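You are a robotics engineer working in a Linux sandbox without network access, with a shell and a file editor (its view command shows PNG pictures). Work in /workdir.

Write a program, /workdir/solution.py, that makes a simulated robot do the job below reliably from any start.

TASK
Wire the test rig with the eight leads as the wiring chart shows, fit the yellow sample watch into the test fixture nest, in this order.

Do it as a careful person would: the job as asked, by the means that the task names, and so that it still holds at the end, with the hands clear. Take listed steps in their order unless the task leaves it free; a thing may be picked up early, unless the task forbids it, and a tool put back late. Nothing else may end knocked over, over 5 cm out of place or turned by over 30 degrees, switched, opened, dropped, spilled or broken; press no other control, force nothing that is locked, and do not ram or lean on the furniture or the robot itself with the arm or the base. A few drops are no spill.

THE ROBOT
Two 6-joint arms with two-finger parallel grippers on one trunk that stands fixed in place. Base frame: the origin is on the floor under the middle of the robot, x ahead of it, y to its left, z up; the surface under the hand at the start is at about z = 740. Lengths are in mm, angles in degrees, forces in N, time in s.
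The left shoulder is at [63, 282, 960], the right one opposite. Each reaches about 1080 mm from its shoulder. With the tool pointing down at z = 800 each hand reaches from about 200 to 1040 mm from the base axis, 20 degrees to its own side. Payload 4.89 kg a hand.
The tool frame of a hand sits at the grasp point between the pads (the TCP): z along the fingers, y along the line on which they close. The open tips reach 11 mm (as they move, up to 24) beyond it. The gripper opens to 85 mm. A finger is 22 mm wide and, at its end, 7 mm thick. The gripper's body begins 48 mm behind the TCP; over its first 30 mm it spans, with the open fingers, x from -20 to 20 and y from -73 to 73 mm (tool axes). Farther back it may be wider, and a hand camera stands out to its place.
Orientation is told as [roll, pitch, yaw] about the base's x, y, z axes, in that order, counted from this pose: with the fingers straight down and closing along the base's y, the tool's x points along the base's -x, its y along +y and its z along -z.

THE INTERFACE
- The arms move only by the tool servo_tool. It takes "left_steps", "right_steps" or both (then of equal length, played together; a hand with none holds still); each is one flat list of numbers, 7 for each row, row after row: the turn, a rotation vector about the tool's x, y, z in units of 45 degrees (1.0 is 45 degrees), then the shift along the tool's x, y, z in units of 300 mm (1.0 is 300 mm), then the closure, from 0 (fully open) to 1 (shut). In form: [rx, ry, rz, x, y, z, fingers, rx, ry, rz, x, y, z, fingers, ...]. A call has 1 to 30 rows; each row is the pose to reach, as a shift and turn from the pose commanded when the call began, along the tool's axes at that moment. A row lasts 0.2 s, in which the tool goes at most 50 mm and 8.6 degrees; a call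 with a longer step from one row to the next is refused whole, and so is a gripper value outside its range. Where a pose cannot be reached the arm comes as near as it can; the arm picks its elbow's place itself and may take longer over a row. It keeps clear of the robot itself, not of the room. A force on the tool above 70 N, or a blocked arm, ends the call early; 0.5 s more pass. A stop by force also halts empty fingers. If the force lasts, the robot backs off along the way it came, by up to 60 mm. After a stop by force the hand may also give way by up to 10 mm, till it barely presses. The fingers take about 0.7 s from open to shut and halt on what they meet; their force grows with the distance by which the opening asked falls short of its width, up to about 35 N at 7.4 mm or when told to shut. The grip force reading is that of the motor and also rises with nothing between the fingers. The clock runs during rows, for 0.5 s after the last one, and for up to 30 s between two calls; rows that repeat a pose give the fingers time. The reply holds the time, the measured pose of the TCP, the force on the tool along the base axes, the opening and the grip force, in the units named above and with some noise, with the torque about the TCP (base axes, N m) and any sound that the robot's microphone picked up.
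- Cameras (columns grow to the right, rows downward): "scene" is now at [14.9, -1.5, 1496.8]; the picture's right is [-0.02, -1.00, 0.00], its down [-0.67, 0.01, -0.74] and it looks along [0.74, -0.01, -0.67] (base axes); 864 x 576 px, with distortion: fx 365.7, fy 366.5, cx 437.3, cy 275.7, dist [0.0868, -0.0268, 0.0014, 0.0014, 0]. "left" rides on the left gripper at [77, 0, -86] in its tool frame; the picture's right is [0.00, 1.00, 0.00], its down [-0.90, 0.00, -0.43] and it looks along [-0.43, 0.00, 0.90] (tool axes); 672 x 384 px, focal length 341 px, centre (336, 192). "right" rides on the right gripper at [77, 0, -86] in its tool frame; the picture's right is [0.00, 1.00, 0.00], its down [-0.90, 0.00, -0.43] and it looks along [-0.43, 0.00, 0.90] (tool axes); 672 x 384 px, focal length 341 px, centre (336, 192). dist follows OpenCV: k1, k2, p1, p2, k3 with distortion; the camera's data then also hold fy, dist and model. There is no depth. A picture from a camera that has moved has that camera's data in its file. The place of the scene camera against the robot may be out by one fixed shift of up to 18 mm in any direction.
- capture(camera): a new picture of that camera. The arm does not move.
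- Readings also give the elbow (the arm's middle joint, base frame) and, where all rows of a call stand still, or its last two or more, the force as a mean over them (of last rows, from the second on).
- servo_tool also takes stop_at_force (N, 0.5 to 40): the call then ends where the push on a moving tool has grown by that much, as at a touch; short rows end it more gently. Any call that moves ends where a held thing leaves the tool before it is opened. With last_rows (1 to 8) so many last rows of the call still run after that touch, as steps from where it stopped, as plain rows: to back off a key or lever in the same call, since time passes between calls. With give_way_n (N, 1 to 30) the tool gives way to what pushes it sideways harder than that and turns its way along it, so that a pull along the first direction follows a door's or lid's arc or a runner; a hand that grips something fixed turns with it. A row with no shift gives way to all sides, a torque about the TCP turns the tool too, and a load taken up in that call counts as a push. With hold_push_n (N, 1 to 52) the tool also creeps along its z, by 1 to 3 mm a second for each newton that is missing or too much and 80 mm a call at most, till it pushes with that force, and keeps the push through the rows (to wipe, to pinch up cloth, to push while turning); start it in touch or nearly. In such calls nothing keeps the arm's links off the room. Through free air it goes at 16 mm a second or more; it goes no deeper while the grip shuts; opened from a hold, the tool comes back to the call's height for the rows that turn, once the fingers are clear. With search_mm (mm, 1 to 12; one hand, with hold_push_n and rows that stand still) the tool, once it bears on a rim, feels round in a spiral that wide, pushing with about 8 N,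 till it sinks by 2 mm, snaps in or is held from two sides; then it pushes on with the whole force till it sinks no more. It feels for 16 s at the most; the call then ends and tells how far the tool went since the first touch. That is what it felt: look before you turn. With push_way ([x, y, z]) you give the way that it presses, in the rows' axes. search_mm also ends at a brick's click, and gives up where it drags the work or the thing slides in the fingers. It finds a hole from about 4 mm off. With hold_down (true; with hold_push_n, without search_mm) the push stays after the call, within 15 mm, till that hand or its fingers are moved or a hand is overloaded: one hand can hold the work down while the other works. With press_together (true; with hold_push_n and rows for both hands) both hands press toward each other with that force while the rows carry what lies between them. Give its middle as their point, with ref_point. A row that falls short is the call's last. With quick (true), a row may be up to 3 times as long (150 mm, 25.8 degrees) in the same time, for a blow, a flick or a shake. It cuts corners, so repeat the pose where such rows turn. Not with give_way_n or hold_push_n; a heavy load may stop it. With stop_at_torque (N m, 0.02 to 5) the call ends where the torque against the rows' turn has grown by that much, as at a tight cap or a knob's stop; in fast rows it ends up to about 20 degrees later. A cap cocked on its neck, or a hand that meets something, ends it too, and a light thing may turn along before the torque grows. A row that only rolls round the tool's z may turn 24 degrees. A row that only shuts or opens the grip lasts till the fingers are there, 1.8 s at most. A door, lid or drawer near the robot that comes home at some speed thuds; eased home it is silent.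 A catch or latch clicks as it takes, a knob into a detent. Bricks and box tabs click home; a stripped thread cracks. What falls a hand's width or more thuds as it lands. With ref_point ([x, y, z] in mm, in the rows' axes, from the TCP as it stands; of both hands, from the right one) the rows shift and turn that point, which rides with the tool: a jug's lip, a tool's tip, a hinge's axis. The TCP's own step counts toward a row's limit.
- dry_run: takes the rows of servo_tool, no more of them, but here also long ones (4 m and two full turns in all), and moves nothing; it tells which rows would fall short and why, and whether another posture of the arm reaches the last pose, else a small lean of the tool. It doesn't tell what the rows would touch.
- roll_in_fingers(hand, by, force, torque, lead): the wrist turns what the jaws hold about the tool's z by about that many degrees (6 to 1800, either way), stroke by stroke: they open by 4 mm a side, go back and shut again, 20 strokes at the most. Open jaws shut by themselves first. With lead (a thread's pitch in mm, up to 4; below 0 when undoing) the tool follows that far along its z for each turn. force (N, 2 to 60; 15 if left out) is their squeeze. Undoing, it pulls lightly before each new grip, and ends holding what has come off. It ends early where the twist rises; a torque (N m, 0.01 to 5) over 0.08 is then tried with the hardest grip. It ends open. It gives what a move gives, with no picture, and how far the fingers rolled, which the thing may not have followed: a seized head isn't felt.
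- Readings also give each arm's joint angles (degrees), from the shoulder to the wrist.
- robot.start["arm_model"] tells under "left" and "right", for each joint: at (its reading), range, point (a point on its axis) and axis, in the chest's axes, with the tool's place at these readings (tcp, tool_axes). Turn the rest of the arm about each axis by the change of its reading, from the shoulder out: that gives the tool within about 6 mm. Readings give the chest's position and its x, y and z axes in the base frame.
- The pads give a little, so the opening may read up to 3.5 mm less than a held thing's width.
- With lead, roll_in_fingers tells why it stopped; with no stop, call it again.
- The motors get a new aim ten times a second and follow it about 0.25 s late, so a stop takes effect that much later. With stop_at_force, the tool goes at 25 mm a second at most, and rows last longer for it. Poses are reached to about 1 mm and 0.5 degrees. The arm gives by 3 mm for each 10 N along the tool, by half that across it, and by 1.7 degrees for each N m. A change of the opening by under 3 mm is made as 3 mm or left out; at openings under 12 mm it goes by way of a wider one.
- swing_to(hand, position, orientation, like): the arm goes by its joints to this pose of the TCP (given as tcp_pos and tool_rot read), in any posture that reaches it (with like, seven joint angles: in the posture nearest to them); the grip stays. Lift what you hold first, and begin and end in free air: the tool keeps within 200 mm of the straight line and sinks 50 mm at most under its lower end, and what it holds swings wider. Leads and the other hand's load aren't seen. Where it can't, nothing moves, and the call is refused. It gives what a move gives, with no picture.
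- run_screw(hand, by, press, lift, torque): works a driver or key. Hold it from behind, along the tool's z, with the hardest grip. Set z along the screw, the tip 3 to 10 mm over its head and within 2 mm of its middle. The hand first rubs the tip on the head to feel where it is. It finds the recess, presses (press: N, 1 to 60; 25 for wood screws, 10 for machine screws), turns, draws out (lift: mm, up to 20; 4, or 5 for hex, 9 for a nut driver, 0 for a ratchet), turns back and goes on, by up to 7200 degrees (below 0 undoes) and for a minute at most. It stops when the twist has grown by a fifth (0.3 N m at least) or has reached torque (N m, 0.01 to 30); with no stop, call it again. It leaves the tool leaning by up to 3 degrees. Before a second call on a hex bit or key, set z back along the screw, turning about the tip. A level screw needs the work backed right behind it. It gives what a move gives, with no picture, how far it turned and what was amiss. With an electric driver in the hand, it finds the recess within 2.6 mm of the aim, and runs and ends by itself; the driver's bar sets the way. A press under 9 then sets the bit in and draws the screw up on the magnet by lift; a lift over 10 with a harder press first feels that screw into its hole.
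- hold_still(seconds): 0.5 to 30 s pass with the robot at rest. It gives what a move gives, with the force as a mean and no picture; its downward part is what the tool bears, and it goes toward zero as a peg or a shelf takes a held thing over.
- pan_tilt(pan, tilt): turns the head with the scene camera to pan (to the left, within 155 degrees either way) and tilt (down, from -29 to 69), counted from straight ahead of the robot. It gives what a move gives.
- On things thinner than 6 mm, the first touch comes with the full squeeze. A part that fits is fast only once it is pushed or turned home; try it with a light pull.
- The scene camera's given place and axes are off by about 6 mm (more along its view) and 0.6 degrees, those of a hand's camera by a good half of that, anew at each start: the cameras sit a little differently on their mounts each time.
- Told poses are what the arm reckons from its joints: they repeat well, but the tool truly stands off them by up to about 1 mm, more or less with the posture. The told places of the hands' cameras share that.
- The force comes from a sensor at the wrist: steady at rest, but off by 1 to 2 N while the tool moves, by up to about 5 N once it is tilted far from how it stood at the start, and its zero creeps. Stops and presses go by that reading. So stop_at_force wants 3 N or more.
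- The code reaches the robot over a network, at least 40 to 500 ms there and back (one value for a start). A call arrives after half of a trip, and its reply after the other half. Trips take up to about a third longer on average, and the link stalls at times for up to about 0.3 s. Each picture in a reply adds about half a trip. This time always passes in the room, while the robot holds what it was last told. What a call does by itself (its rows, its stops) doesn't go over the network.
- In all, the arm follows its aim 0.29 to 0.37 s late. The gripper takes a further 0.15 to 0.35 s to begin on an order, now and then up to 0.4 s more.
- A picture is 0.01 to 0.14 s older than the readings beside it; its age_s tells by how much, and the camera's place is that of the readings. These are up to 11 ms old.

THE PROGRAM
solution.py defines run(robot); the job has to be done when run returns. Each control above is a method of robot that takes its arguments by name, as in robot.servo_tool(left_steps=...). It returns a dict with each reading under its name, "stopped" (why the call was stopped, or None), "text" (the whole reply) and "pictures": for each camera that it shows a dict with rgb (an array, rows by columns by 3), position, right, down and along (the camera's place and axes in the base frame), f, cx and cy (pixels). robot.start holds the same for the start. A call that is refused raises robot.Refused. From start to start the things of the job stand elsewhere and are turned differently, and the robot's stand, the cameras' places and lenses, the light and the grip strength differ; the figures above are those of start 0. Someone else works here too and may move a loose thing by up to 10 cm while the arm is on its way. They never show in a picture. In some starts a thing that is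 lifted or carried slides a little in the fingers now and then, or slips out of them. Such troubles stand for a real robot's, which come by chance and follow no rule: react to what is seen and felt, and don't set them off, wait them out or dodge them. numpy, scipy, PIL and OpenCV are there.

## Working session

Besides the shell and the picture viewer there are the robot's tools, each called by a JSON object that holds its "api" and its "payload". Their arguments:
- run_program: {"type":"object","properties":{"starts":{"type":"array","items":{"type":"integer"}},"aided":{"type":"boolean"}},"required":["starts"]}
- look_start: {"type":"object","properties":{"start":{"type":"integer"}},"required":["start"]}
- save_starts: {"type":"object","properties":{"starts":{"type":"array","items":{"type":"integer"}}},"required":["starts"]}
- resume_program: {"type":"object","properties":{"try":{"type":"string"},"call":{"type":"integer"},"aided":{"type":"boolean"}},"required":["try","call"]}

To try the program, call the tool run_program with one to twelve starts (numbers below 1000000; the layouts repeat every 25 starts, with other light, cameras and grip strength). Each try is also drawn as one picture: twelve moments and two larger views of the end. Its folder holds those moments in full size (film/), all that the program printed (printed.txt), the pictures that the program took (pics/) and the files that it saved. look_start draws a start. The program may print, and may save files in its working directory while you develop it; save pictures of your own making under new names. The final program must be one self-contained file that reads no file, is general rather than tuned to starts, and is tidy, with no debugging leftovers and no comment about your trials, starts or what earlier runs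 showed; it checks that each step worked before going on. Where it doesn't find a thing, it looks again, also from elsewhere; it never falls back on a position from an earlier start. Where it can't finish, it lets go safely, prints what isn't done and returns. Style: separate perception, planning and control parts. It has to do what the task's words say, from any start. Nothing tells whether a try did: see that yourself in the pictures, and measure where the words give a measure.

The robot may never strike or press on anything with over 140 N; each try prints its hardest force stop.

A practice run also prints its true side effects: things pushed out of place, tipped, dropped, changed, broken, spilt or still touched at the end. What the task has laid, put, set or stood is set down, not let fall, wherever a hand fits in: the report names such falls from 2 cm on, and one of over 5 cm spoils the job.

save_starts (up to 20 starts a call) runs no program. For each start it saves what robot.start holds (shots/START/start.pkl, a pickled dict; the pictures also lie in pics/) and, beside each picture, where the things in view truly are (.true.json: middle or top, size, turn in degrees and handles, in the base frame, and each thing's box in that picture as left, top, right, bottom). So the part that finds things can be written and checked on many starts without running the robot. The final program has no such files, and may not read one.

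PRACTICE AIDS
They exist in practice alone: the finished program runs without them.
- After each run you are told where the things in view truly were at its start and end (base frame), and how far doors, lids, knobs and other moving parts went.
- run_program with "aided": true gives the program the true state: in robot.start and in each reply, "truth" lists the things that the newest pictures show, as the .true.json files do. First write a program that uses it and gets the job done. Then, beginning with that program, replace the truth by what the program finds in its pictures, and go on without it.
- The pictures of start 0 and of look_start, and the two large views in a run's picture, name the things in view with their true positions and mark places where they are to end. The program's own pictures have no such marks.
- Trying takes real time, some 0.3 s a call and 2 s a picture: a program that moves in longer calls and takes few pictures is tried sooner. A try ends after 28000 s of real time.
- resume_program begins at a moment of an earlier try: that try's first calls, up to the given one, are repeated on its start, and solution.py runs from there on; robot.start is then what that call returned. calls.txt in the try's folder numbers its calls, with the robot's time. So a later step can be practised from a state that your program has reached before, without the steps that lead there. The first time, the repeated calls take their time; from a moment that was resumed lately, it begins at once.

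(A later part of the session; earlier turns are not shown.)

```bash
cd /workdir; cat src/31_plan.py src/40_arm.py
```

```text
# ---------------------------------------------------------------------------
# Planning: room for the hand
# ---------------------------------------------------------------------------

@lru_cache(maxsize=None)
def hand_points(opening):
    shares = np.linspace(0.0, 1.0, 6)[:, None]
    return np.concatenate([start + shares * (end - start)
                           for piece in hand_pieces(opening) for start, end in itertools.combinations(piece, 2)])


class Room:
    """Tells where one arm's hand may be: within reach and clear of the solid things."""

    def __init__(self, reach, rig, bench):
        self.reach, self.rig = reach, rig
        self.floor = -SOCKET_HEIGHT
        blocks = [((0.0, right, self.floor), (BOX_DEPTH, left, top)) for right, left, top in BOXES]
        blocks.append(((CHART_STAND, -BENCH_HALF, self.floor), (400.0, BENCH_HALF, 400.0)))
        self.fixed = np.array(blocks)
        self.bench = bench

    def blocks(self, ignore):
        blocks = [socket_place(socket) + [(-38.0 - gap, -7.0, -7.0), (0.0, 7.0, 7.0)]
                  for socket, gap in self.bench.gaps.items() if socket != ignore]
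        if self.bench.watch is not None and ignore != "watch":
            blocks.append(apply(inverse(self.rig), self.bench.watch[:3, 3]) + [(-30.0, -30.0, -30.0), (30.0, 30.0, 0.0)])
        return np.array([*self.fixed, *blocks])

    def fits(self, pose, opening, margin=3.0, ignore=None):
        points = apply(inverse(self.rig) @ pose, hand_points(round(opening)))[:, None]
        blocks = self.blocks(ignore)
        return not np.any(np.all((points > blocks[:, 0] - margin) & (points < blocks[:, 1] + margin), -1))

    def allows(self, pose, opening, margin=3.0, ignore=None):
        return self.reach.allows(pose) and self.fits(pose, opening, margin, ignore)

    def bench_height(self, place):
        return apply(self.rig, [*apply(inverse(self.rig), place)[:2], self.floor])[2]

    def viewpoints(self, target, headings, leans, distance, off_axis):
        """Poses from which the camera sees a target at that distance and angle from the fingers' direction."""
        spot = CAMERA_PLACE + distance * (turn(Y, -off_axis) @ Z)
        for lean, heading in itertools.product(leans, headings):
            axes = tool_axes(heading, lean)
            pose = frame(target - axes @ spot, axes)
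            if self.allows(pose, LOOK_OPENING, 10.0) and self.reach.allows(shifted(pose, 60.0 * Z)):
                yield pose


def lowest_tip(tool, opening):
    corners = grid([-FINGER_HALF, FINGER_HALF], [-opening / 2, opening / 2], [tip_reach(opening)]).reshape(-1, 3)
    return apply(tool, corners)[:, 2].min()


# ---------------------------------------------------------------------------
# Planning: grasps of a plug
# ---------------------------------------------------------------------------

@dataclass
class Grasp:
    """How the fingers stand to a plug; with a twist near zero the camera is on the cord's side."""
    twist: float
    lean: float
    along: float
    opening: float = 24.0
    shallow: bool = False
    direct: bool = True
    cost: float = 0.0

    def tool(self, plug_pose):
        axes = plug_pose[:3, :3] @ tool_axes(self.twist, self.lean)
        tool = frame(apply(plug_pose, self.along * X), axes)
        tips = plug_pose[2, 3] - PLUG_RADIUS + (4.6 if self.shallow else 0.8)
        return shifted(tool, axes[:, 2] * (tips - lowest_tip(tool, 2 * PLUG_RADIUS)) / axes[2, 2])


def grip_of(tool, plug_pose):
    """A plug's pose in the tool frame once the pads have centred it."""
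    local = inverse(tool) @ plug_pose
    along, across = unit(local[:3, 0] * [1, 0, 1]), Y * np.sign(local[1, 1])
    return frame(local[:3, 3] * [1, 0, 1], np.column_stack([along, across, np.cross(along, across)]))


def at_socket(rig, socket, grip, gap, aside=0.0, up=0.0):
    """The tool's pose that holds a plug before a socket, a gap short of home."""
    return rig @ frame(socket_place(socket) + [-PLUG_HALF - gap, aside, up]) @ inverse(grip)


def clutter_costs(clutter, along):
    """The ways to stand the fingers beside a plug, as opening, shallowness and cost."""
    if clutter is None:
        return [(24.0, False, 0.0)]
    crossed = any(abs(crossing - along) < FINGER_HALF + 2.0 for crossing in clutter.crossings)
    ways = []
    for opening in (24.0, 21.0, 18.0, 30.0):
        half = opening / 2
        blocked = clutter.area(clutter.bodies, along, PLUG_RADIUS, half + 4.0) > 3
        grazing = clutter.area(clutter.bodies, along, PLUG_RADIUS, half + 9.0) > 3
        underfoot = clutter.area(clutter.cords, along, half - 0.5, half + 8.5) > 5
        between_pads = clutter.area(clutter.cords, along, PLUG_RADIUS, half) > 5
        cost = 30.0 * blocked + 12.0 * crossed + 2.0 * grazing + underfoot + between_pads + 0.01 * (opening - 24.0) ** 2
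        ways.append((opening, between_pads, cost))
    return ways


def plan_grasp(room, plug, socket, clutter=None):
    """The best grasp of a plug: one that can take it into the socket, or else one that can move it; or None."""
    grasps = []
    for along in (-3.0, -6.0, -9.0, -12.0, 0.0, 4.0, 9.0, 13.0, -17.0):
        opening, shallow, cost = min(clutter_costs(clutter, along), key=lambda way: way[2])
        cost += 0.09 * abs(along + 3.0)
        if -12.0 <= along <= 0.0:
            grasps += [Grasp(twist, lean, along, opening, shallow, True, cost + 0.05 * lean + 0.04 * abs(twist))
                       for twist in (0.0, 4.0, -4.0, 8.0, -8.0) for lean in (4.0, 8.0, 12.0, 16.0, 22.0)]
        grasps += [Grasp(side + twist, lean, along, opening, shallow, False,
                         5.0 + cost + 0.03 * abs(lean) + 0.04 * abs(twist))
                   for side in (0.0, 180.0) for twist in (0.0, 8.0, -8.0) for lean in (0.0, 12.0, -12.0, 25.0, -25.0)]
    for grasp in sorted(grasps, key=lambda grasp: grasp.cost):
        tool = grasp.tool(plug.pose)
        if not (room.reach.allows(tool) and room.reach.allows(shifted(tool, LIFT * Z))):
            continue
        if grasp.direct:
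            grip = grip_of(tool, plug.pose)
            if not (room.reach.allows(at_socket(room.rig, socket, grip, -10.0))
                    and room.fits(at_socket(room.rig, socket, grip, 0.0), 2 * PLUG_RADIUS, 2.0)):
                continue
        if room.fits(tool, grasp.opening) and room.fits(shifted(tool, 25.0 * Z), grasp.opening):
            return grasp
    return None


def free_places(rig, bench, colour, near):
    """Places for a plug on the bench within its cord's length, the freest and nearest first."""
    cells = bench_cells(rig, PLUG_RADIUS)
    taken = np.any([cover for other, cover in bench.cover.items() if other != colour], 0)
    cost = 0.01 * np.linalg.norm(cells[..., :2] - near[:2], axis=-1) + 12.0 * cv2.blur(taken.astype(np.float32), (31, 27))
    depth = apply(inverse(rig), cells)[..., 0]
    cost[(depth < -235.0) | (depth > -130.0)] = np.inf
    for socket in set(CHART[colour]) & set(bench.gaps):
        anchor = apply(rig, socket_place(socket) - 38.0 * X)
        cost[np.linalg.norm(cells - anchor, axis=-1) > CORD_LENGTH - 70.0] = np.inf
    for plug in bench.loose:
        cost[np.linalg.norm(cells - plug.place, axis=-1) < 60.0] += 3.0
    if bench.watch is not None:
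        cost[np.linalg.norm(cells - bench.watch[:3, 3], axis=-1) < 130.0] = np.inf
    cost, cells = cost[::5, ::5].ravel(), cells[::5, ::5].reshape(-1, 3)
    return cells[np.argsort(cost)[:np.isfinite(cost).sum()]]


def plan_laying(room, places, grip, headings):
    """The tool's pose that lays a held plug on one of some places, or None."""
    for heading, place in itertools.product(headings, places[:300]):
        tool = frame(place, turn(Z, heading)) @ inverse(grip)
        if room.reach.allows(shifted(tool, LIFT * Z)) and room.allows(tool, 30.0, 8.0):
            return tool
    return None


# ---------------------------------------------------------------------------
# Planning: which plug comes next
# ---------------------------------------------------------------------------

@dataclass
class Transfer:
    """An arm taking a plug to a socket, turning it by some angle about the upright."""
    side: str
    plug: Plug
    socket: str
    angle: float
    cost: float


def transfers(bench, rooms, colour):
    """All ways to take a loose plug of a lead toward one of its open sockets."""
    plugs = [plug for plug in bench.loose if plug.colour == colour]
    for plug, socket, (side, room) in itertools.product(plugs, bench.open_sockets(colour), rooms.items()):
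        grasp = plan_grasp(room, plug, socket)
        if grasp is None:
            continue
        facing = frame(apply(room.rig, socket_place(socket)), tool_axes(0.0, 22.0))
        roll = room.reach.solve(facing)[1] - room.reach.solve(grasp.tool(plug.pose))[1]
        cost = grasp.cost + 8.0 * (not grasp.direct and not room.reach.allows(facing))
        yield Transfer(side, plug, socket, roll + wrap(-plug.heading - roll), cost)


def pairing_cost(first, second, rig):
    """What speaks against two transfers in this order: loops in the cord, and dragging the second plug."""
    apart = second.plug.place - first.plug.place
    to_the_left = np.sign(apart @ (first.plug.pose[:3, 1] + second.plug.pose[:3, 1]))
    bend = -180.0 * to_the_left + wrap(second.plug.heading - first.plug.heading) + second.angle - first.angle
    loops = abs(bend + 180.0 * np.sign(SOCKETS[second.socket] - SOCKETS[first.socket])) / 360.0
    drag = max(np.linalg.norm(second.plug.place - apply(rig, socket_place(first.socket))) - 280.0, 0.0)
    sweeps_over = to_the_left * first.angle < 0
    return 2.5 * loops + 0.03 * drag + 0.4 * sweeps_over + 1.0 * (first.side != second.side)


def next_transfer(bench, rooms, active, failures):
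    """The transfer to do next, or None.

    A lead that has been begun is finished first. Otherwise the lead nearest to the rig
    comes first: it lies on top, and wired cords would come to lie over its plugs.
    """
    def rank(colour):
        nearest = max((plug.place[0] for plug in bench.loose if plug.colour == colour), default=0.0)
        return failures[colour] // 3, len(bench.open_sockets(colour)), -nearest

    def cost(first, ways):
        seconds = [second.cost + pairing_cost(first, second, rooms[first.side].rig)
                   for second in ways if second.plug is not first.plug and second.socket != first.socket]
        return (1.1 * first.cost + min(seconds, default=0.0) + 0.3 * (first.side != active)
                + 2.0 * (first.socket in bench.hidden) + 6.0 * bench.setbacks_at(first.plug))

    for colour in sorted(CHART, key=rank):
        ways = list(transfers(bench, rooms, colour))
        if ways:
            return min(ways, key=lambda first: cost(first, ways))
    return None


# ---------------------------------------------------------------------------
# Planning: the watch
# ---------------------------------------------------------------------------

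def watch_hold(lean):
    """The tool's pose in the watch's frame, with the pads on the long sides of its base."""
    axes = tool_axes(0.0, lean)
    heel = axes @ [FINGER_HALF, 0.0, tip_reach(WATCH_BASE[1])]
    return frame([lean / 6 - FINGER_HALF, 0.0, 5.0 - WATCH_HEIGHT] - heel, axes)


def plan_watch(room, watch, goal):
    """The tool's pose that takes the watch for a goal, and the watch's pose in the tool frame; or None."""
    ends = sorted((watch, watch @ frame(axes=turn(Z, 180.0))), key=lambda pose: -pose[0, 0])
    for lean, end in itertools.product(np.arange(8.0, 39.0, 2.0), ends):
        hold = watch_hold(lean)
        if all(room.allows(shifted(pose @ hold, height * Z), WATCH_OPENING, 1.0, "watch")
               for pose in (end, goal) for height in (0.0, 30.0)):
            return end @ hold, inverse(hold)
    return None


def is_nested(rig, watch):
    miss = inverse(rig @ NESTED) @ watch
    return bool(np.all(np.abs(miss[:3, 3]) < [3.0, 2.6, 2.0]) and abs(miss[0, 0]) > np.cos(np.radians(6.0)))


# ---------------------------------------------------------------------------
# Control: one arm
# ---------------------------------------------------------------------------

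class Trouble(Exception):
    """A step did not work; the job looks again and decides anew."""


class Arm:
    """One arm with its hand and camera. It keeps track of the pose last commanded."""

    ROWS = 30
    SAFE_HEIGHT = 875.0

    def __init__(self, robot, side):
        self.robot, self.side = robot, side
        self.outward = 1.0 if side == "left" else -1.0
        self.reach = Reach(robot.start["arm_model"][side], np.array(robot.start["chest position"]))
        self.mount = np.eye(4)
        self.heard = ""
        self.read(robot.start)
        self.aim, self.idle = self.pose, self.force
        self.asked = min(self.opening, FULL_OPENING)

    def read(self, reply):
        axes = Rotation.from_euler("xyz", reply[self.side + "_tool_rot"], degrees=True).as_matrix()
        self.pose = frame(reply[self.side + "_tcp_pos"], axes @ FINGERS_DOWN)
        self.force = np.array(reply[self.side + "_wrist_force"], float)
        self.opening = float(reply[self.side + "_width"])

    @property
    def load(self):
        return self.force - self.idle

    def holds(self):
        return self.opening > self.asked + 1.5

    def look(self):
        picture = self.robot.capture(camera=self.side)["pictures"][self.side]
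        log("  pic", self.side[0], self.pose[:3, 3], round(self.opening, 1))
        return View(picture, self.mount, self.pose, self.opening)

    def rows(self, poses):
        numbers = []
        for pose in poses:
            shift = (inverse(self.aim) @ pose)[:3, 3]
            numbers += [*turn_between(self.aim, pose) / 45, *shift / 300, 1 - self.asked / FULL_OPENING]
        return [float(number) for number in numbers]

    def steps(self, way, step):
        poses, last = [], self.aim
        for pose in way:
            count = max(np.linalg.norm((pose - last)[:3, 3]) / step, np.linalg.norm(turn_between(last, pose)) / 8.3, 1)
            count = int(np.ceil(count - 1e-6))
            poses += [between(last, pose, (index + 1) / count) for index in range(count)]
            last = pose
        return poses

    def move(self, *way, opening=None, step=45.0, pause=0, guard=None, loaded=False):
        """Go through some poses; tell whether the hand was stopped on the way.

        With a guard the hand stops at that force. A loaded hand is expected to lag behind its aim.
        """
        if opening is not None:
            self.asked = float(np.clip(opening, 0.0, FULL_OPENING))
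        poses = self.steps(way or [self.aim], step)
        poses += poses[-1:] * pause
        least = min(1.0, self.reach.solve(self.aim)[0])
        if any(self.reach.solve(pose)[0] < least for pose in poses):
            raise Trouble(f"the {self.side} arm cannot reach that far")
        options = {"stop_at_force": guard} if guard else {}
        self.heard = ""
        while poses:
            count = min(len(poses), self.ROWS)
            while max(np.linalg.norm(turn_between(self.aim, pose)) for pose in poses[:count]) > 172:
                count -= 1
            part, poses = poses[:count], poses[count:]
            reply = self.robot.servo_tool(**{self.side + "_steps": self.rows(part)}, **options)
            self.read(reply)
            self.heard += "".join(line for line in reply["text"].splitlines() if line.startswith("heard"))
            if self.heard: log("  ", self.heard)
            if reply["stopped"]:
                log("  STOP", reply["stopped"][:90], self.pose[:3, 3], self.load)
                self.aim = self.pose
                return True
            self.aim = part[-1]
        if not loaded:
            if np.linalg.norm((self.pose - self.aim)[:3, 3]) > 2: log("  astray", (self.pose - self.aim)[:3, 3], self.load)
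            self.aim, self.idle = self.pose, self.force
        return False

    def settle(self, goal, **options):
        """Go to a pose nearby and take out what the arm falls short of it."""
        for _ in range(3):
            if self.move(goal, pause=1, **options):
                raise Trouble(f"the {self.side} hand met something")
            if np.linalg.norm((self.pose - goal)[:3, 3]) < 0.55:
                break

    def travel(self, *goals, **options):
        """Go through some poses in free air."""
        way = []
        for goal in goals:
            way += self.reach.swing(way[-1] if way else self.aim, goal)
        if self.move(*way, **options):
            raise Trouble(f"the {self.side} hand was stopped on its way")

    def raised(self, pose):
        """A pose above the given one that is clear of everything on the bench."""
        pose = shifted(pose, max(self.SAFE_HEIGHT - pose[2, 3], 0.0) * Z)
        while self.reach.solve(pose)[0] < 4.0:
            pose = shifted(pose, -5.0 * X)
        return pose

    def cross_to(self, goal, opening):
        """Go to a pose by a way above everything on the bench."""
        self.travel(self.raised(self.aim), self.raised(goal), goal, opening=opening, pause=1)

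    def touch_down(self, goal, guard=6.0):
        """Sink slowly to a pose; tell whether something bore the hand up, and rest just above it if so."""
        stopped = self.move(goal, step=2.0, guard=guard, loaded=True)
        touched = stopped or self.load[2] > 1.8
        contact = self.pose
        if touched:
            self.move(shifted(contact, 1.2 * Z))
        return contact, touched
```

```bash
cd /workdir; cat src/50_work.py
```

```text
# ---------------------------------------------------------------------------
# Control: handling plugs and the watch
# ---------------------------------------------------------------------------

@dataclass
class Held:
    """What the fingers hold: its name, its pose in the tool frame and, for a plug, its colour."""
    name: str
    pose: np.ndarray
    colour: str = None


class Worker:
    """A calibrated arm and the things that it can do on the bench."""

    CALIBRATION = (  # place in the rig's frame, heading, lean and bank of the left hand
        (-100, 280, 70, 0, 35, 0), (-110, 160, 90, -40, 50, -20), (-60, 130, 110, -30, 50, 25),
        (-80, 140, 70, -60, 0, 25), (-80, 160, 60, 0, 0, -25), (-80, 120, 90, 60, 0, 0), (-110, 120, 90, 50, 50, 0),
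    )
    POKES = ((0.0, 0.0), (0.0, 1.8), (0.0, -1.8), (1.6, 0.0), (-1.6, 0.0), (0.0, 3.6), (0.0, -3.6))
    NEST_TRIES = ((0.0, 0.0), (2.0, 0.0), (-2.0, 0.0), (0.0, 1.5), (0.0, -1.5), (4.0, 0.0), (-4.0, 0.0))

    def __init__(self, arm, rig, bench):
        self.arm, self.bench = arm, bench
        views = []
        for x, y, z, heading, lean, bank in self.CALIBRATION:
            arm.move(rig @ frame([x, y * arm.outward, z], tool_axes(heading * arm.outward, lean, bank * arm.outward)),
                     opening=FULL_OPENING)
            views.append(arm.look())
        fitted = calibrate(views, rig)
        if fitted is None:
            raise Trouble(f"the {arm.side} camera could not be matched to the sockets")
        self.rig, arm.mount = fitted
        self.room = Room(arm.reach, self.rig, bench)
        self.held = None
        np.save(arm.side + "_cal.npy", np.array(fitted))  # log

    def picture(self):
        return Colours(self.arm.look(), self.rig)

    def survey(self, places, ahead=-188.0):
        """Pictures of the bench and the rig's front from some places along the rig."""
        pictures = []
        leftmost_first = apply(inverse(self.rig), self.arm.aim[:3, 3])[1] > np.mean(places)
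        for y in sorted(places, reverse=bool(leftmost_first)):
            pose = self.rig @ frame([ahead, y, 165.0], tool_axes(0.0))
            if self.arm.reach.allows(pose):
                self.arm.cross_to(pose, FULL_OPENING)
                pictures.append(self.picture())
        return pictures

    def rise(self, opening):
        """Open the fingers, draw them off along their length and go up."""
        self.arm.move(opening=opening)
        self.held = None
        clear = self.arm.aim @ frame(-32.0 * Z)
        self.arm.move(clear, self.arm.raised(clear), step=25.0)

    # Plugs

    def examine(self, plug, socket):
        """Look at a plug from right above; return it as now seen, with the picture."""
        grasp = plan_grasp(self.room, plug, socket)
        first = plug.heading + (grasp.twist if grasp else 0.0)
        for _ in range(2):
            poses = self.room.viewpoints(plug.place, (first, first + 12, first - 12, first + 180, 0.0), (0.0, 12.0, 25.0),
                                         165.0, 11.0)
            pose = next(poses, None)
            if pose is None:
                raise Trouble(f"there is no view of the {plug.colour} plug")
            self.arm.cross_to(pose, LOOK_OPENING)
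            picture = self.picture()
            found = find_plugs(picture, self.rig, plug.colour, plug.place, 30.0)
            if not found:
                break
            seen = min(found, key=lambda other: np.linalg.norm(other.place - plug.place))
            log(" seen", seen.place, round(seen.heading), round(seen.likeness, 2), "moved", seen.place - plug.place)
            if np.linalg.norm(seen.place - plug.place) < 15.0:
                return seen, picture
            plug = seen
        raise Trouble(f"the {plug.colour} plug is not where it was")

    def take(self, plug, grasp, first_picture):
        """Grip and lift a plug."""
        arm = self.arm
        hover = shifted(grasp.tool(plug.pose), 40.0 * Z)
        arm.travel(shifted(hover, max(arm.aim[2, 3] - hover[2, 3], 0.0) * Z), hover, opening=grasp.opening, pause=1)
        fitted = refit_plug([first_picture, self.picture()], plug)
        if fitted is None:
            raise Trouble(f"the {plug.colour} plug has moved")
        bench_height = self.room.bench_height(fitted.place)
        height = fitted.place[2] - PLUG_RADIUS - bench_height
        flat = height < 1.8 and abs(fitted.pose[2, 0]) < 0.07
        log(" fit", fitted.place - plug.place, "height", round(height, 1), "pitch", round(np.degrees(fitted.pose[2, 0]), 1), round(fitted.likeness, 2))
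        pose = frame(fitted.place - height * Z, turn(Z, fitted.heading)) if flat else fitted.pose
        tool = grasp.tool(pose)
        if not arm.reach.allows(tool, 3.0):
            raise Trouble(f"the {plug.colour} plug lies out of reach")
        arm.settle(shifted(tool, 18.0 * Z))
        contact, touched = arm.touch_down(shifted(tool, -2.4 * Z * (flat and not grasp.shallow)))
        tips = lowest_tip(contact, grasp.opening) - bench_height
        log(" down", touched, "tips", round(tips, 1), arm.pose[:3, 3] - tool[:3, 3])
        if touched and tips > height + 5.5:
            raise Trouble(f"the fingers came down on something beside the {plug.colour} plug")
        if flat and touched and tips < 1.6:
            pose = shifted(pose, tips * Z)
        self.grip(replace(plug, pose=pose))
        self.carry(shifted(arm.aim, LIFT * Z))

    def grip(self, plug):
        self.arm.move(opening=0.0)
        log(" width", self.arm.opening, self.arm.load)
        if abs(self.arm.opening - 2 * PLUG_RADIUS) > 1.2:
            raise Trouble(f"the fingers did not close on the {plug.colour} plug")
        self.held = Held(f"the {plug.colour} plug", grip_of(self.arm.pose, plug.pose), plug.colour)

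    def carry(self, *goals, guard=9.0):
        """Move with a thing in hand, gently, since it may be caught in a cord."""
        self.arm.travel(*goals, guard=guard)
        if not self.arm.holds():
            raise Trouble(f"{self.held.name} slipped out of the fingers")

    def bring(self, socket):
        """Turn the held plug to the rig where its cord has slack, and bring it before a socket."""
        arm, goal = self.arm, at_socket(self.rig, socket, self.held.pose, 68.0, up=30.0)
        start = shifted(arm.aim, min(goal[0, 3] - arm.aim[0, 3], 0.0) * X)
        turned = goal
        for other in set(CHART[self.held.colour]) & set(self.bench.gaps):
            way = (goal - start)[:3, 3]
            share = (apply(self.rig, socket_place(other) - 60.0 * X) - start[:3, 3]) @ way / max(way @ way, 1.0)
            turned = frame(start[:3, 3] + np.clip(share + 0.15, 0.0, 1.0) * way, goal[:3, :3])
        self.carry(start, turned, goal)

    def check_grip(self):
        """Measure how the plug sits in the fingers."""
        pose, edged = held_plug(self.picture(), self.held.colour, self.held.pose)
        slip = (inverse(self.held.pose) @ pose)[:3, 3]
        log(" held", self.held.pose[:3, 3], "slip", slip, turn_between(self.held.pose, pose), round(edged, 2))
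        if edged > 0.45:
            self.held.pose = self.held.pose @ frame([slip[0], 0.0, 0.0])

    def gap_at(self, socket):
        return -apply(inverse(self.rig) @ self.arm.pose, self.held.pose[:3, 3])[0] - PLUG_HALF

    def insert(self, socket):
        """Feel the pin into its socket and push till it snaps home; return the gap that is left."""
        arm, pin = self.arm, PIN[self.held.colour]

        def pose(gap, offset=(0.0, 0.0)):
            return at_socket(self.rig, socket, self.held.pose, gap, *offset)

        self.carry(pose(pin + 14.0, (0.0, 14.0)), pose(pin + 12.0))
        self.picture()  # log
        for offset in self.POKES:
            arm.settle(pose(pin + 3.5, offset), step=6.0)
            arm.move(pose(pin - 6.5, offset), step=2.5, pause=1, loaded=True)
            depth = pin - self.gap_at(socket)
            log(" poke", offset, "depth", round(depth, 1), "load", arm.load, "off", (arm.pose - arm.aim)[1:3, 3])
            if depth > 1.6:
                break
            arm.move(pose(pin + 3.5, offset), step=6.0)
        else:
            raise Trouble(f"the {self.held.colour} plug found no way into {socket}")
        for beyond in (5.0, 8.0, 11.0):
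            arm.move(pose(-beyond, offset), step=2.5, pause=1, loaded=True)
            log(" push", beyond, "gap", round(self.gap_at(socket), 1), "load", arm.load, "off", (arm.pose - arm.aim)[1:3, 3])
            snapped = "snap" in arm.heard
            if snapped:
                break
        gap = 0.0 if snapped else max(self.gap_at(socket), 2 * HOME_GAP)
        arm.move(arm.pose, step=4.0)
        self.rise(24.0)
        return gap

    def press_home(self, socket, gap):
        """Push a plug that stands out of its socket by its shoulder; return the gap that is left."""
        arm = self.arm
        for lean in (6.0, 12.0, 20.0):
            tool = Grasp(0.0, lean, -PLUG_HALF - FINGER_HALF - 1.0).tool(np.eye(4))
            grip = inverse(shifted(tool, 2.0 * Z))
            if arm.reach.allows(at_socket(self.rig, socket, grip, -16.0)):
                break
        start = at_socket(self.rig, socket, grip, gap + 5.0)
        arm.cross_to(shifted(start, 25.0 * Z), 22.0)
        if arm.touch_down(start)[1]:
            raise Trouble(f"the fingers find no room behind the plug in {socket}")
        arm.move(opening=9.0)
        for beyond in (6.0, 10.0, 14.0):
            arm.move(at_socket(self.rig, socket, grip, -beyond), step=2.5, pause=1, loaded=True)
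            gap = -apply(inverse(self.rig) @ arm.pose @ grip, np.zeros(3))[0] - PLUG_HALF
            log(" shoulder", beyond, "gap", round(gap, 1), arm.load)
            if "snap" in arm.heard:
                gap = 0.0
                break
        arm.move(at_socket(self.rig, socket, grip, gap + 4.0), step=6.0)
        self.rise(22.0)
        return gap

    def unplug(self, socket):
        """Grip a plug in its socket and pull it out."""
        arm, gap = self.arm, self.bench.gaps.pop(socket)
        self.bench.tried_home.discard(socket)
        plug = Plug(LEAD_OF[socket], self.rig @ frame(socket_place(socket) - (PLUG_HALF + max(gap, 0.0)) * X), 1.0)
        grasp = plan_grasp(self.room, plug, socket)
        if grasp is None or not grasp.direct:
            raise Trouble(f"there is no grasp of the plug in {socket}")
        tool = grasp.tool(plug.pose)
        arm.cross_to(shifted(tool, 30.0 * Z), grasp.opening)
        arm.settle(shifted(tool, 18.0 * Z))
        if arm.touch_down(tool)[0][2, 3] > tool[2, 3] + 4.0:
            raise Trouble(f"the fingers find no room beside the plug in {socket}")
        self.grip(plug)
        arm.move(at_socket(self.rig, socket, self.held.pose, PIN[plug.colour] + 14.0), step=3.0, pause=1, loaded=True)
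        log(" unplug", arm.load, arm.opening)
        self.carry(at_socket(self.rig, socket, self.held.pose, 68.0, up=30.0))

    def draw_out(self, socket):
        """Hoist the held plug till its lead hangs free, and lay the other end out on the bench."""
        front = apply(self.rig, socket_place(socket) - 230.0 * X)
        facing = at_socket(self.rig, socket, self.held.pose, 68.0, up=30.0)
        for place in free_places(self.rig, self.bench, self.held.colour, front):
            top = frame(place + [35.0, 0.0, LEAD_HANG + 30.0], facing[:3, :3])
            if self.arm.reach.allows(top):
                log(" draw out to", place)
                self.carry(frame(top[:3, 3] * [1, 1, 0] + 950.0 * Z, facing[:3, :3]), top)
                self.picture()  # log
                self.carry(shifted(top, -50.0 * Z), shifted(facing, 120.0 * Z), facing)
                return

    def lay_down(self, socket=None):
        """Lay the held plug on a free part of the bench, before its socket and with its pin to the rig if it can."""
        arm, now = self.arm, self.arm.aim @ self.held.pose
        here = now[:3, 3]
        near = here if socket is None else apply(self.rig, socket_place(socket) - 170.0 * X)
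        tool = plan_laying(self.room, free_places(self.rig, self.bench, self.held.colour, near), self.held.pose,
                           (0.0, heading_of(now[:3, 0]), 90.0, -90.0))
        if tool is None:
            tool = shifted(arm.aim, [min(self.rig[0, 3] - 110.0 - here[0], 0.0), 0.0,
                                     self.room.bench_height(here) + PLUG_RADIUS - here[2]])
        log(" lay", tool[:3, 3])
        back = shifted(arm.aim, [min(self.rig[0, 3] - 80.0 - here[0], 0.0), 0.0, tool[2, 3] + LIFT - arm.aim[2, 3]])
        try:
            self.carry(back, shifted(tool, LIFT * Z), shifted(tool, 18.0 * Z))
        except Trouble:
            tool = frame([*arm.aim[:2, 3], tool[2, 3]], arm.aim[:3, :3])
        arm.touch_down(shifted(tool, -1.0 * Z), 4.0)
        self.rise(26.0)

    def plug_in(self, plug, socket, tangled):
        """Take a plug into its socket, or lay it where that can be done; return the gap, or None."""
        alone = len(self.bench.open_sockets(plug.colour)) == 1
        plug, picture = self.examine(plug, socket)
        clutter = Clutter(picture, plug)
        grasp = plan_grasp(self.room, plug, socket, clutter)
        log(" grasp", grasp, clutter.under_own_cord, clutter.crossings)
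        if grasp is None:
            raise Trouble(f"there is no grasp of the {plug.colour} plug")
        if (clutter.under_own_cord or not grasp.direct and grasp.cost > 12.0) and not alone \
                and not self.bench.setbacks_at(plug):
            raise Trouble(f"the {plug.colour} plug is hemmed in")
        self.take(plug, grasp, picture)
        if not grasp.direct:
            self.lay_down(socket)
            return None
        if tangled and not alone:
            self.draw_out(socket)
        self.bring(socket)
        self.check_grip()
        return self.insert(socket)

    def rework(self, socket):
        """Free a lead's loose end by its plugged one, and plug that in again; return the gap."""
        self.unplug(socket)
        self.check_grip()
        self.draw_out(socket)
        self.check_grip()
        return self.insert(socket)

    def let_go(self):
        """Get the hand empty and up after a step that failed."""
        if self.held is not None and self.arm.holds():
            self.lay_down() if self.held.colour else self.set_down_watch()
        elif self.arm.aim[2, 3] < self.arm.SAFE_HEIGHT - 1.0:
            self.rise(max(self.arm.opening + 8.0, 22.0))
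        self.held = None

    # The watch

    def examine_watch(self, watch):
        """Look at the watch from two directions; return its pose, or None where it has gone."""
        pictures, sightings = [], []
        for leans in ((0.0, 10.0, 20.0, 30.0), (30.0, 40.0, 50.0)):
            headings = (0.0, -25.0, 25.0) if not pictures else (40.0, 25.0, -40.0, 0.0)
            pose = next(self.room.viewpoints(watch[:3, 3], headings, leans, 175.0, 12.0), None)
            if pose is None:
                return None
            self.arm.cross_to(pose, LOOK_OPENING)
            pictures.append(self.picture())
            sightings.append(find_watch(pictures[-1], self.rig))
            if sightings[-1] is None:
                return None
            watch = sightings[0]
        watch = place_watch(pictures, sightings)
        log(" watch at", None if watch is None else (apply(inverse(self.rig), watch[:3, 3]), round(heading_of(watch[:3, 0]))))
        return watch

    def take_watch(self, tool, grip):
        arm = self.arm
        arm.cross_to(shifted(tool, 35.0 * Z), WATCH_OPENING)
        arm.settle(shifted(tool, 16.0 * Z))
        contact, touched = arm.touch_down(tool, 4.0)
        log(" watch down", touched, (contact - tool)[:3, 3])
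        if contact[2, 3] > tool[2, 3] + 4.0:
            raise Trouble("the fingers came down on something beside the watch")
        arm.move(opening=WATCH_BASE[1] - 9.0, pause=4)
        log(" watch width", arm.opening, arm.load)
        if abs(arm.opening - WATCH_BASE[1]) > 2.0:
            raise Trouble("the fingers did not close on the watch")
        self.held = Held("the watch", grip_of(arm.pose, tool @ grip))
        self.carry(shifted(arm.aim, 18.0 * Z))

    def move_watch(self, watch):
        """Take the watch to its nest, or as far as the bench before it; return where it should be now."""
        arm, nested, halfway = self.arm, self.rig @ NESTED, self.rig @ BEFORE_NEST
        direct = plan_watch(self.room, watch, nested)
        plan = direct or plan_watch(self.room, watch, halfway)
        if plan is None:
            raise Trouble("the watch cannot be taken where it lies")
        self.take_watch(*plan)
        over, front = (shifted(goal @ inverse(self.held.pose), 18.0 * Z) for goal in (nested, halfway))
        if not direct or np.linalg.norm((over - arm.aim)[:3, 3]) > 60.0:
            self.carry(shifted(arm.aim, min(front[0, 3] - arm.aim[0, 3], 0.0) * X))
            self.carry(front, guard=None)
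            if not direct:
                self.set_down_watch()
                return halfway
            self.carry(shifted(over, -160.0 * X), guard=None)
        self.carry(over)
        self.nest_watch()
        return nested

    def nest_watch(self):
        """Feel the held watch down between the corners of the nest, and let go of it."""
        slide = held_watch(self.picture(), self.held.pose)
        if slide is not None and np.linalg.norm(slide) > 2.2:
            self.held.pose = self.held.pose @ frame(slide)
        arm, nested = self.arm, self.rig @ NESTED @ inverse(self.held.pose)
        for offset in (*self.NEST_TRIES, (0.0, 0.0)):
            goal = shifted(nested, [*offset, 0.0])
            arm.settle(shifted(goal, 9.5 * Z), step=8.0)
            contact, touched = arm.touch_down(shifted(goal, -4.0 * Z), 4.0)
            log(" watch set", offset, touched, (contact - goal)[:3, 3])
            if contact[2, 3] < goal[2, 3] + 2.5:
                break
            arm.move(shifted(arm.aim, 4.0 * Z), step=8.0)
        arm.move(contact, step=2.0, loaded=True)
        self.rise(WATCH_OPENING)

    def set_down_watch(self):
        """Stand the held watch on what is below it."""
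        arm = self.arm
        place = (arm.aim @ self.held.pose)[:3, 3]
        arm.touch_down(shifted(arm.aim, (self.room.bench_height(place) + WATCH_HEIGHT - 3.0 - place[2]) * Z), 4.0)
        self.rise(WATCH_OPENING)
```

```bash
cd /workdir; cat src/60_job.py src/23_plugs.py src/20_view.py
```

```text
# ---------------------------------------------------------------------------
# The job
# ---------------------------------------------------------------------------

class Job:
    STEPS = 60
    WATCH_STEPS = 9
    VIEWS = {"left": (0.0, 130.0, 260.0, 390.0, 520.0), "right": (0.0, -130.0, -260.0, -390.0)}

    def __init__(self, robot):
        self.robot = robot
        self.arms = {side: Arm(robot, side) for side in ("left", "right")}
        self.bench = Bench()
        self.workers = {}
        self.active = None
        self.failures, self.presses, self.reworks = Counter(), Counter(), Counter()
        self.nested = False

    def park(self, side):
        arm = self.arms[side]
        arm.cross_to(frame([520.0, arm.outward * 430.0, 1000.0], tool_axes(0.0)), FULL_OPENING)

    def use(self, side):
        """Give the bench to one arm."""
        if self.active != side:
            self.park("left" if side == "right" else "right")
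            self.active = side
        return self.workers.get(side)

    def prepare(self):
        views = [View(self.robot.start["pictures"][side], np.eye(4), arm.pose, arm.opening)
                 for side, arm in self.arms.items()]
        rig = find_rig(views)
        if rig is None:
            raise Trouble("the rig was not found")
        for side in ("right", "left"):
            self.use(side)
            self.workers[side] = Worker(self.arms[side], rig, self.bench)
            self.survey(side)

    def survey(self, side, around=None):
        """Look over an arm's half of the bench, or only round some places."""
        worker = self.use(side)
        places = self.VIEWS[side]
        if around is not None:
            ys = [apply(inverse(worker.rig), place)[1] for place in around]
            places = [y for y in {*self.VIEWS["left"], *self.VIEWS["right"]} if min(ys) - 110.0 < y < max(ys) + 110.0]
        pictures = worker.survey(sorted(places))
        sightings = (find_watch(picture, worker.rig) for picture in pictures[::-1])
        self.bench.watch = next((pose for pose in sightings if pose is not None), self.bench.watch)
        self.bench.update(pictures, worker.rig)
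        log("survey", side, " ".join(f"{p.colour[:3]}({p.place[0]:.0f},{p.place[1]:.0f},{p.heading:.0f})" for p in self.bench.loose),
            "gaps", {k: round(v, 1) for k, v in self.bench.gaps.items() if v > 1}, len(self.bench.gaps), "hidden", self.bench.hidden)

    def survey_all(self):
        for side in sorted(self.arms, key=lambda side: side != self.active):
            self.survey(side)

    def nearest_side(self, place):
        return "left" if place[1] > 0 else "right"

    def side_for(self, socket):
        return self.nearest_side(apply(self.workers["left"].rig, socket_place(socket)))

    def attempt(self, colour, socket, side, work):
        """Let an arm work on a socket, note how that went, and look at what is not known for sure."""
        bench, worker = self.bench, self.use(side)
        around = [plug.place for plug in bench.loose if plug.colour == colour]
        around += [apply(worker.rig, socket_place(socket))]
        try:
            gap = work(worker)
        except Trouble as trouble:
            log("TROUBLE", trouble)
            print("trouble:", trouble)  # log
            self.failures[colour] += 1
            worker.let_go()
            gap = None
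        if gap is not None:
            bench.gaps[socket] = gap
            if gap <= HOME_GAP:
                bench.tried_home.add(socket)
        return gap is not None, around

    def press_next(self):
        """Press home a plug that stands out; tell whether there was one."""
        for socket in self.bench.short_sockets():
            if self.presses[socket] < 3:
                self.presses[socket] += 1
                log("PRESS", socket)
                side, gap = self.side_for(socket), self.bench.gaps[socket]
                self.attempt(LEAD_OF[socket], socket, side, lambda worker: worker.press_home(socket, gap))
                return True
        return False

    def plug_next(self):
        """Take the next loose plug to its socket; tell whether there was one."""
        bench = self.bench
        rooms = {side: worker.room for side, worker in self.workers.items()}
        transfer = next_transfer(bench, rooms, self.active, self.failures)
        if transfer is None:
            return False
        plug, socket, colour = transfer.plug, transfer.socket, transfer.plug.colour
        if self.failures[colour] >= 3 * (self.reworks[colour] + 1) and self.rework(colour):
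            return True
        log("PLUG", colour, plug.place, round(plug.heading), "->", socket, transfer.side, round(transfer.angle))
        tangled = sum(other.colour == colour for other in bench.loose) < len(bench.open_sockets(colour))
        plugged, around = self.attempt(colour, socket, transfer.side, lambda worker: worker.plug_in(plug, socket, tangled))
        bench.forget(plug)
        if not plugged:
            bench.setbacks.append(plug)
        if not plugged or tangled or not bench.open_sockets(colour):
            self.survey(transfer.side, around)
        return True

    def rework(self, colour):
        """Draw out a lead whose second plug cannot be had; tell whether there was one to draw it by."""
        sockets = [socket for socket in CHART[colour] if socket in self.bench.gaps]
        if len(sockets) != 1 or self.reworks[colour] >= 3:
            return False
        self.reworks[colour] += 1
        log("REWORK", sockets[0])
        side = self.side_for(sockets[0])
        self.survey(side, self.attempt(colour, sockets[0], side, lambda worker: worker.rework(sockets[0]))[1])
        return True

    def wire(self):
        checked = False
        for _ in range(self.STEPS):
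            if self.press_next() or self.plug_next():
                checked = False
            elif not checked:
                self.survey_all()
                checked = True
            elif any(self.rework(colour) for colour in CHART):
                checked = False
            else:
                break

    def fit_watch(self):
        bench = self.bench
        for _ in range(self.WATCH_STEPS):
            if bench.watch is None:
                self.survey_all()
            expected = self.workers["left"].rig @ NESTED if bench.watch is None else bench.watch
            worker = self.use(self.nearest_side(expected[:3, 3]))
            bench.watch = worker.examine_watch(expected)
            if bench.watch is None:
                continue
            self.nested = is_nested(worker.rig, bench.watch)
            if self.nested:
                return
            try:
                bench.watch = worker.move_watch(bench.watch)
            except Trouble as trouble:
                log("TROUBLE", trouble)
                print("trouble:", trouble)  # log
                worker.let_go()

    def finish(self):
        if self.active in self.workers:
            self.workers[self.active].let_go()
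        if self.active:
            self.park(self.active)

    def undone(self):
        things = [f"the {colour} lead is not home in {socket}" for socket, colour in LEAD_OF.items()
                  if self.bench.gaps.get(socket, np.inf) > HOME_GAP]
        return things + ["the watch is not in its nest"] * (not self.nested)


def run(robot):
    job = Job(robot)
    try:
        job.prepare()
        job.wire()
        if job.bench.wired():
            job.fit_watch()
    except (Trouble, robot.Refused) as trouble:
        print("Stopped:", trouble)
    try:
        job.finish()
    except (Trouble, robot.Refused) as trouble:
        print("The hand could not be put away:", trouble)
    undone = job.undone()
    print("Not done: " + "; ".join(undone) if undone else "All eight leads are wired and the watch is in its nest.")


# ---------------------------------------------------------------------------
# Perception: plugs
# ---------------------------------------------------------------------------

@dataclass
class Plug:
    colour: str
    pose: np.ndarray
    likeness: float

    @property
    def place(self):
        return self.pose[:3, 3]

    @property
    def heading(self):
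        return heading_of(self.pose[:3, 0])


def round_piece(*rings):
    angles = np.radians(np.arange(0.0, 360.0, 10.0))
    return np.concatenate([np.column_stack([np.full(36, x), radius * np.cos(angles), radius * np.sin(angles)])
                           for x, radius in rings])


PLUG_SHAPE = (round_piece((-PLUG_HALF, PLUG_RADIUS), (PLUG_HALF, PLUG_RADIUS)),
              round_piece((-PLUG_HALF, 4.0), (-PLUG_HALF - SLEEVE, 2.6)))
ON_BENCH = np.array([6.0, 6.0, 0.2, 0.01, 0.5, 15.0])
ANYWHERE = np.array([6.0, 6.0, 3.0, 0.01, 8.0, 15.0])
IN_HAND = np.array([4.0, 1.0, 0.3, 0.01, 1.0, 1.0])
IN_SOCKET = np.array([4.0, 1.5, 0.3, 0.01, 1.0, 3.0])


def flat_points(xs, ys):
    return grid(np.array(xs, float), np.array(ys, float), [0.0]).reshape(-1, 3)


NEARBY = flat_points(np.arange(-9.0, 9.1, 1.0), np.arange(-4.0, 4.1, 1.0))


def bench_cells(rig, height):
    """A grid of 2 mm cells over the bench in front of the rig, at a height above it."""
    cells = grid(np.arange(BENCH_FRONT, -6.0, 2.0), np.arange(-BENCH_HALF, BENCH_HALF, 2.0), [height - SOCKET_HEIGHT])
    return apply(rig, cells[:, :, 0])


def plug_likeness(picture, colour, poses):
    """How well each pose explains the colour: a filled body, free flanks and a cord at the rear only."""
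    def mean(points):
        strength, seen = picture.shows(colour, points @ np.swapaxes(poses[:, :3, :3], 1, 2) + poses[:, None, :3, 3])
        return (strength * seen).sum(1) / np.maximum(seen.sum(1), 1), seen.mean(1)

    body, in_view = mean(flat_points(np.arange(-12, 13, 4), [-5, -2, 2, 5]))
    flanks = mean(flat_points(np.arange(-12, 13, 4), [-12, 12]))[0]
    ends = mean(flat_points([-23, 23], [-7, 7]))[0]
    rear, rear_in_view = mean(flat_points([-20, -23, -26, -31], [-1.2, 1.2]))
    front, front_in_view = mean(flat_points([23, 26, 31], [-2.5, 2.5]))
    likeness = 0.7 * body - 0.5 * flanks - 0.3 * ends + 0.3 * (rear - front)
    return likeness * (in_view > 0.9) * (np.minimum(rear_in_view, front_in_view) > 0.6)


def find_plugs(picture, rig, colour, around=None, radius=45.0):
    """The plugs of a colour that lie on the bench, in all the picture or round a place."""
    cells = bench_cells(rig, PLUG_RADIUS)
    strength, seen = picture.shows(colour, cells)
    thick = cv2.blur(strength * seen, (5, 5)) > 0.62
    if around is not None:
        thick &= np.linalg.norm(cells[..., :2] - around[:2], axis=-1) < radius
    thick &= cv2.blur(strength * seen, (17, 17)) < 0.72
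    seeds = cells[thick]
    seeds = seeds[::len(seeds) // 1300 + 1]
    if not len(seeds):
        return []
    poses = np.repeat([frame(axes=turn(Z, heading)) for heading in range(0, 360, 15)], len(seeds), axis=0)
    poses[:, :3, 3] = np.tile(seeds, (24, 1))
    scores = plug_likeness(picture, colour, poses)
    plugs = []
    for _ in range(6):
        best = np.argmax(scores)
        if scores[best] < 0.5:
            break
        scores[np.linalg.norm(poses[:, :3, 3] - poses[best, :3, 3], axis=1) < 11.0] = 0.0
        tries = []
        for start in (poses[best], poses[best] @ frame(axes=turn(Z, 180))):
            start = search_outline(picture, colour, PLUG_SHAPE, start, NEARBY, (-12, -6, 0, 6, 12))[0]
            pose, edged = fit_outline([picture], colour, PLUG_SHAPE, start, ON_BENCH)
            tries.append(Plug(colour, pose, (edged + plug_likeness(picture, colour, pose[None])[0]) / 2))
        plugs.append(max(tries, key=lambda plug: plug.likeness))
        found = apply(inverse(plugs[-1].pose), poses[:, :3, 3])
        scores[(np.abs(found[:, 0]) < 22.0) & (np.abs(found[:, 1]) < 9.0)] = 0.0
    return distinct([plug for plug in plugs if plug.likeness > 0.66])


def distinct(plugs):
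    """The likeliest of all sightings of each plug."""
    kept = []
    for plug in sorted(plugs, key=lambda plug: -plug.likeness):
        if all(other.colour != plug.colour or np.linalg.norm(other.place - plug.place) > 12.5 for other in kept):
            kept.append(plug)
    return kept


def refit_plug(pictures, plug):
    """The plug's pose, height and pitch included, from pictures out of two directions; None if it has gone."""
    pose, edged = fit_outline(pictures, plug.colour, PLUG_SHAPE, plug.pose, ANYWHERE, (4.0, 3.0, 2.0))
    last = search_outline(pictures[-1], plug.colour, PLUG_SHAPE, pose, NEARBY, (0,))[0]
    if edged < 0.6 or np.linalg.norm((last - pose)[:3, 3]) > 2.5:
        return None
    pitch = np.degrees(np.arcsin(pose[2, 0]))
    return Plug(plug.colour, frame(pose[:3, 3], turn(Z, heading_of(pose[:3, 0])) @ turn(Y, -pitch)), edged)


def held_plug(picture, colour, grip):
    """The pose of a held plug in the tool frame as a picture shows it, and how well it shows."""
    tool = picture.view.tool
    shifts = flat_points(np.arange(-12.0, 12.1, 0.5), [-1.0, -0.5, 0.0, 0.5, 1.0])
    pose = search_outline(picture, colour, PLUG_SHAPE, tool @ grip, shifts, (0,), masked=False)[0]
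    pose, edged = fit_outline([picture], colour, PLUG_SHAPE, pose, IN_HAND, masked=False)
    return inverse(tool) @ pose, edged


def seating(pictures, rig, colour, socket):
    """How far a plug of that colour stands out from its place in a socket; None where there is none."""
    home = rig @ frame(socket_place(socket) - PLUG_HALF * X)
    shifts = flat_points(np.arange(-PIN[colour], 2.1, 1.0), np.arange(-2.0, 2.1, 1.0))
    sightings = []
    for picture in pictures:
        if abs((inverse(rig) @ picture.view.camera)[1, 3] - SOCKETS[socket]) < 140.0:
            pose = search_outline(picture, colour, PLUG_SHAPE, home, shifts, (0,))[0]
            pose, edged = fit_outline([picture], colour, PLUG_SHAPE, pose, IN_SOCKET)
            strength, seen = picture.shows(colour, apply(pose, flat_points(np.arange(-12, 9, 4), [-3, 0, 3])))
            if seen.all():
                sightings.append((edged * strength.mean(), -(inverse(home) @ pose)[0, 3]))
    likeness, gap = max(sightings, default=(0.0, 0.0))
    log("seating", socket, round(likeness, 2), round(gap, 1))
    return gap if likeness > 0.35 else None


class Clutter:
    """What lies round a plug, in maps of 1 mm cells in its frame."""

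    SPAN = np.arange(-45.0, 46.0)

    def __init__(self, picture, plug):
        view, flat = picture.view, frame(plug.place, turn(Z, plug.heading))
        pin = round_piece((PLUG_HALF, 3.0), (PLUG_HALF + PIN[plug.colour], 3.0))
        own = np.zeros(view.rgb.shape[:2], np.uint8)
        for piece in (*PLUG_SHAPE, pin):
            cv2.fillConvexPoly(own, cv2.convexHull(np.round(view.project(apply(plug.pose, piece))).astype(np.int32)), 1)
        away = cv2.distanceTransform(1 - own, cv2.DIST_L2, 3) / picture.scale
        paints = {colour: picture.paint(colour) for colour in CHART}
        paints["black"] = paints["black"] * ramp(picture.darkness, 0.6, 0.9)
        beside = np.max([paint * (away > (4.5 if colour == "black" else 1.5)) for colour, paint in paints.items()], 0)
        foreign = np.max([paint for colour, paint in paints.items() if colour != plug.colour], 0)
        cells = grid(self.SPAN, self.SPAN, [0.0])[:, :, 0]
        self.cords = view.sample((beside * view.clear).astype(np.float32), apply(flat, cells - 3.0 * Z)) > 0.5
        disc = cv2.getStructuringElement(cv2.MORPH_ELLIPSE, (9, 9))
        self.bodies = cv2.morphologyEx(self.cords.astype(np.uint8), cv2.MORPH_OPEN, disc) > 0
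        above = view.sample(foreign, apply(flat, cells + PLUG_RADIUS * Z))[:, np.abs(self.SPAN) <= 4.0] > 0.5
        alike = view.sample(paints[plug.colour] * (away > 1.5), apply(flat, cells + 4.0 * Z)) > 0.5
        flanks = [ndimage.binary_dilation(alike[:, np.abs(self.SPAN - side * 10.0) <= 1.0].any(1), iterations=5)
                  for side in (-1, 1)]
        on_body = np.abs(self.SPAN) < PLUG_HALF - 1.0
        self.under_own_cord = plug.colour != "black" and bool(np.any(flanks[0] & flanks[1] & on_body))
        self.crossings = self.SPAN[((above.sum(1) >= 4) | (flanks[0] & flanks[1] & self.under_own_cord)) & on_body]

    def area(self, layer, along, inner, outer):
        """The covered area in the two strips that the fingers take up beside the plug's axis."""
        across = (np.abs(self.SPAN) >= inner) & (np.abs(self.SPAN) <= outer)
        return int(layer[np.abs(self.SPAN - along) <= FINGER_HALF + 1.0][:, across].sum())

# ---------------------------------------------------------------------------
# Perception: pictures
# ---------------------------------------------------------------------------

class View:
    """A picture of a hand camera with the camera's corrected place."""

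    def __init__(self, picture, mount, tool, opening):
        self.rgb = np.ascontiguousarray(picture["rgb"]).astype(np.float32)
        self.focal = float(picture["f"])
        self.centre = np.array([picture["cx"], picture["cy"]], float)
        axes = np.column_stack([picture["right"], picture["down"], picture["along"]])
        self.told = frame(picture["position"], Rotation.from_matrix(axes).as_matrix())
        self.tool, self.opening = tool, opening
        self.remount(mount)

    def remount(self, mount):
        self.camera = self.told @ mount
        self.eye = self.camera[:3, 3]
        hidden = np.zeros(self.rgb.shape[:2], np.uint8)
        for piece in hand_pieces(self.opening)[:4]:
            corners = np.round(self.project(apply(self.tool, piece))).astype(np.int32)
            cv2.fillConvexPoly(hidden, cv2.convexHull(corners), 1)
        self.clear = 1.0 - cv2.dilate(hidden, np.ones((9, 9), np.uint8)).astype(np.float32)

    def project(self, points, camera=None):
        local = apply(inverse(self.camera if camera is None else camera), points)
        return self.centre + self.focal * local[..., :2] / np.maximum(local[..., 2:], 1.0)

    def rays(self, pixels):
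        flat = (np.asarray(pixels, float) - self.centre) / self.focal
        return np.concatenate([flat, np.ones_like(flat[..., :1])], -1) @ self.camera[:3, :3].T

    def at_height(self, pixels, height):
        rays = self.rays(pixels)
        return self.eye + rays * (height - self.eye[2]) / np.minimum(rays[..., 2:], -1e-3)

    def sample(self, image, points):
        """The image's values where a row or a grid of points appears; zero outside the picture."""
        pixels = np.clip(self.project(points), -1e4, 1e4).astype(np.float32)
        if pixels.ndim == 2:
            return cv2.remap(image, pixels[None], None, cv2.INTER_LINEAR)[0]
        return cv2.remap(image, pixels, None, cv2.INTER_LINEAR)

    def sees(self, points):
        return self.sample(self.clear, points) > 0.5

    def grey(self):
        return self.rgb.mean(2)


def peaks(response, least, spacing):
    """Indices of the local maxima above a level, the highest first."""
    tops = np.argwhere((response == ndimage.maximum_filter(response, spacing)) & (response > least))
    return tops[np.argsort(-response[tuple(tops.T)])]


def fine_peak(response):
    """The highest point of a map to a fraction of a cell, or None where it lies on the rim."""
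    row, column = np.unravel_index(np.argmax(response), response.shape)
    if not (0 < row < response.shape[0] - 1 and 0 < column < response.shape[1] - 1):
        return None
    lines = (response[row - 1:row + 2, column], response[row, column - 1:column + 2])
    return np.array([row, column]) + [(a - c) / (2 * (a - 2 * b + c) - 1e-9) for a, b, c in lines]
```

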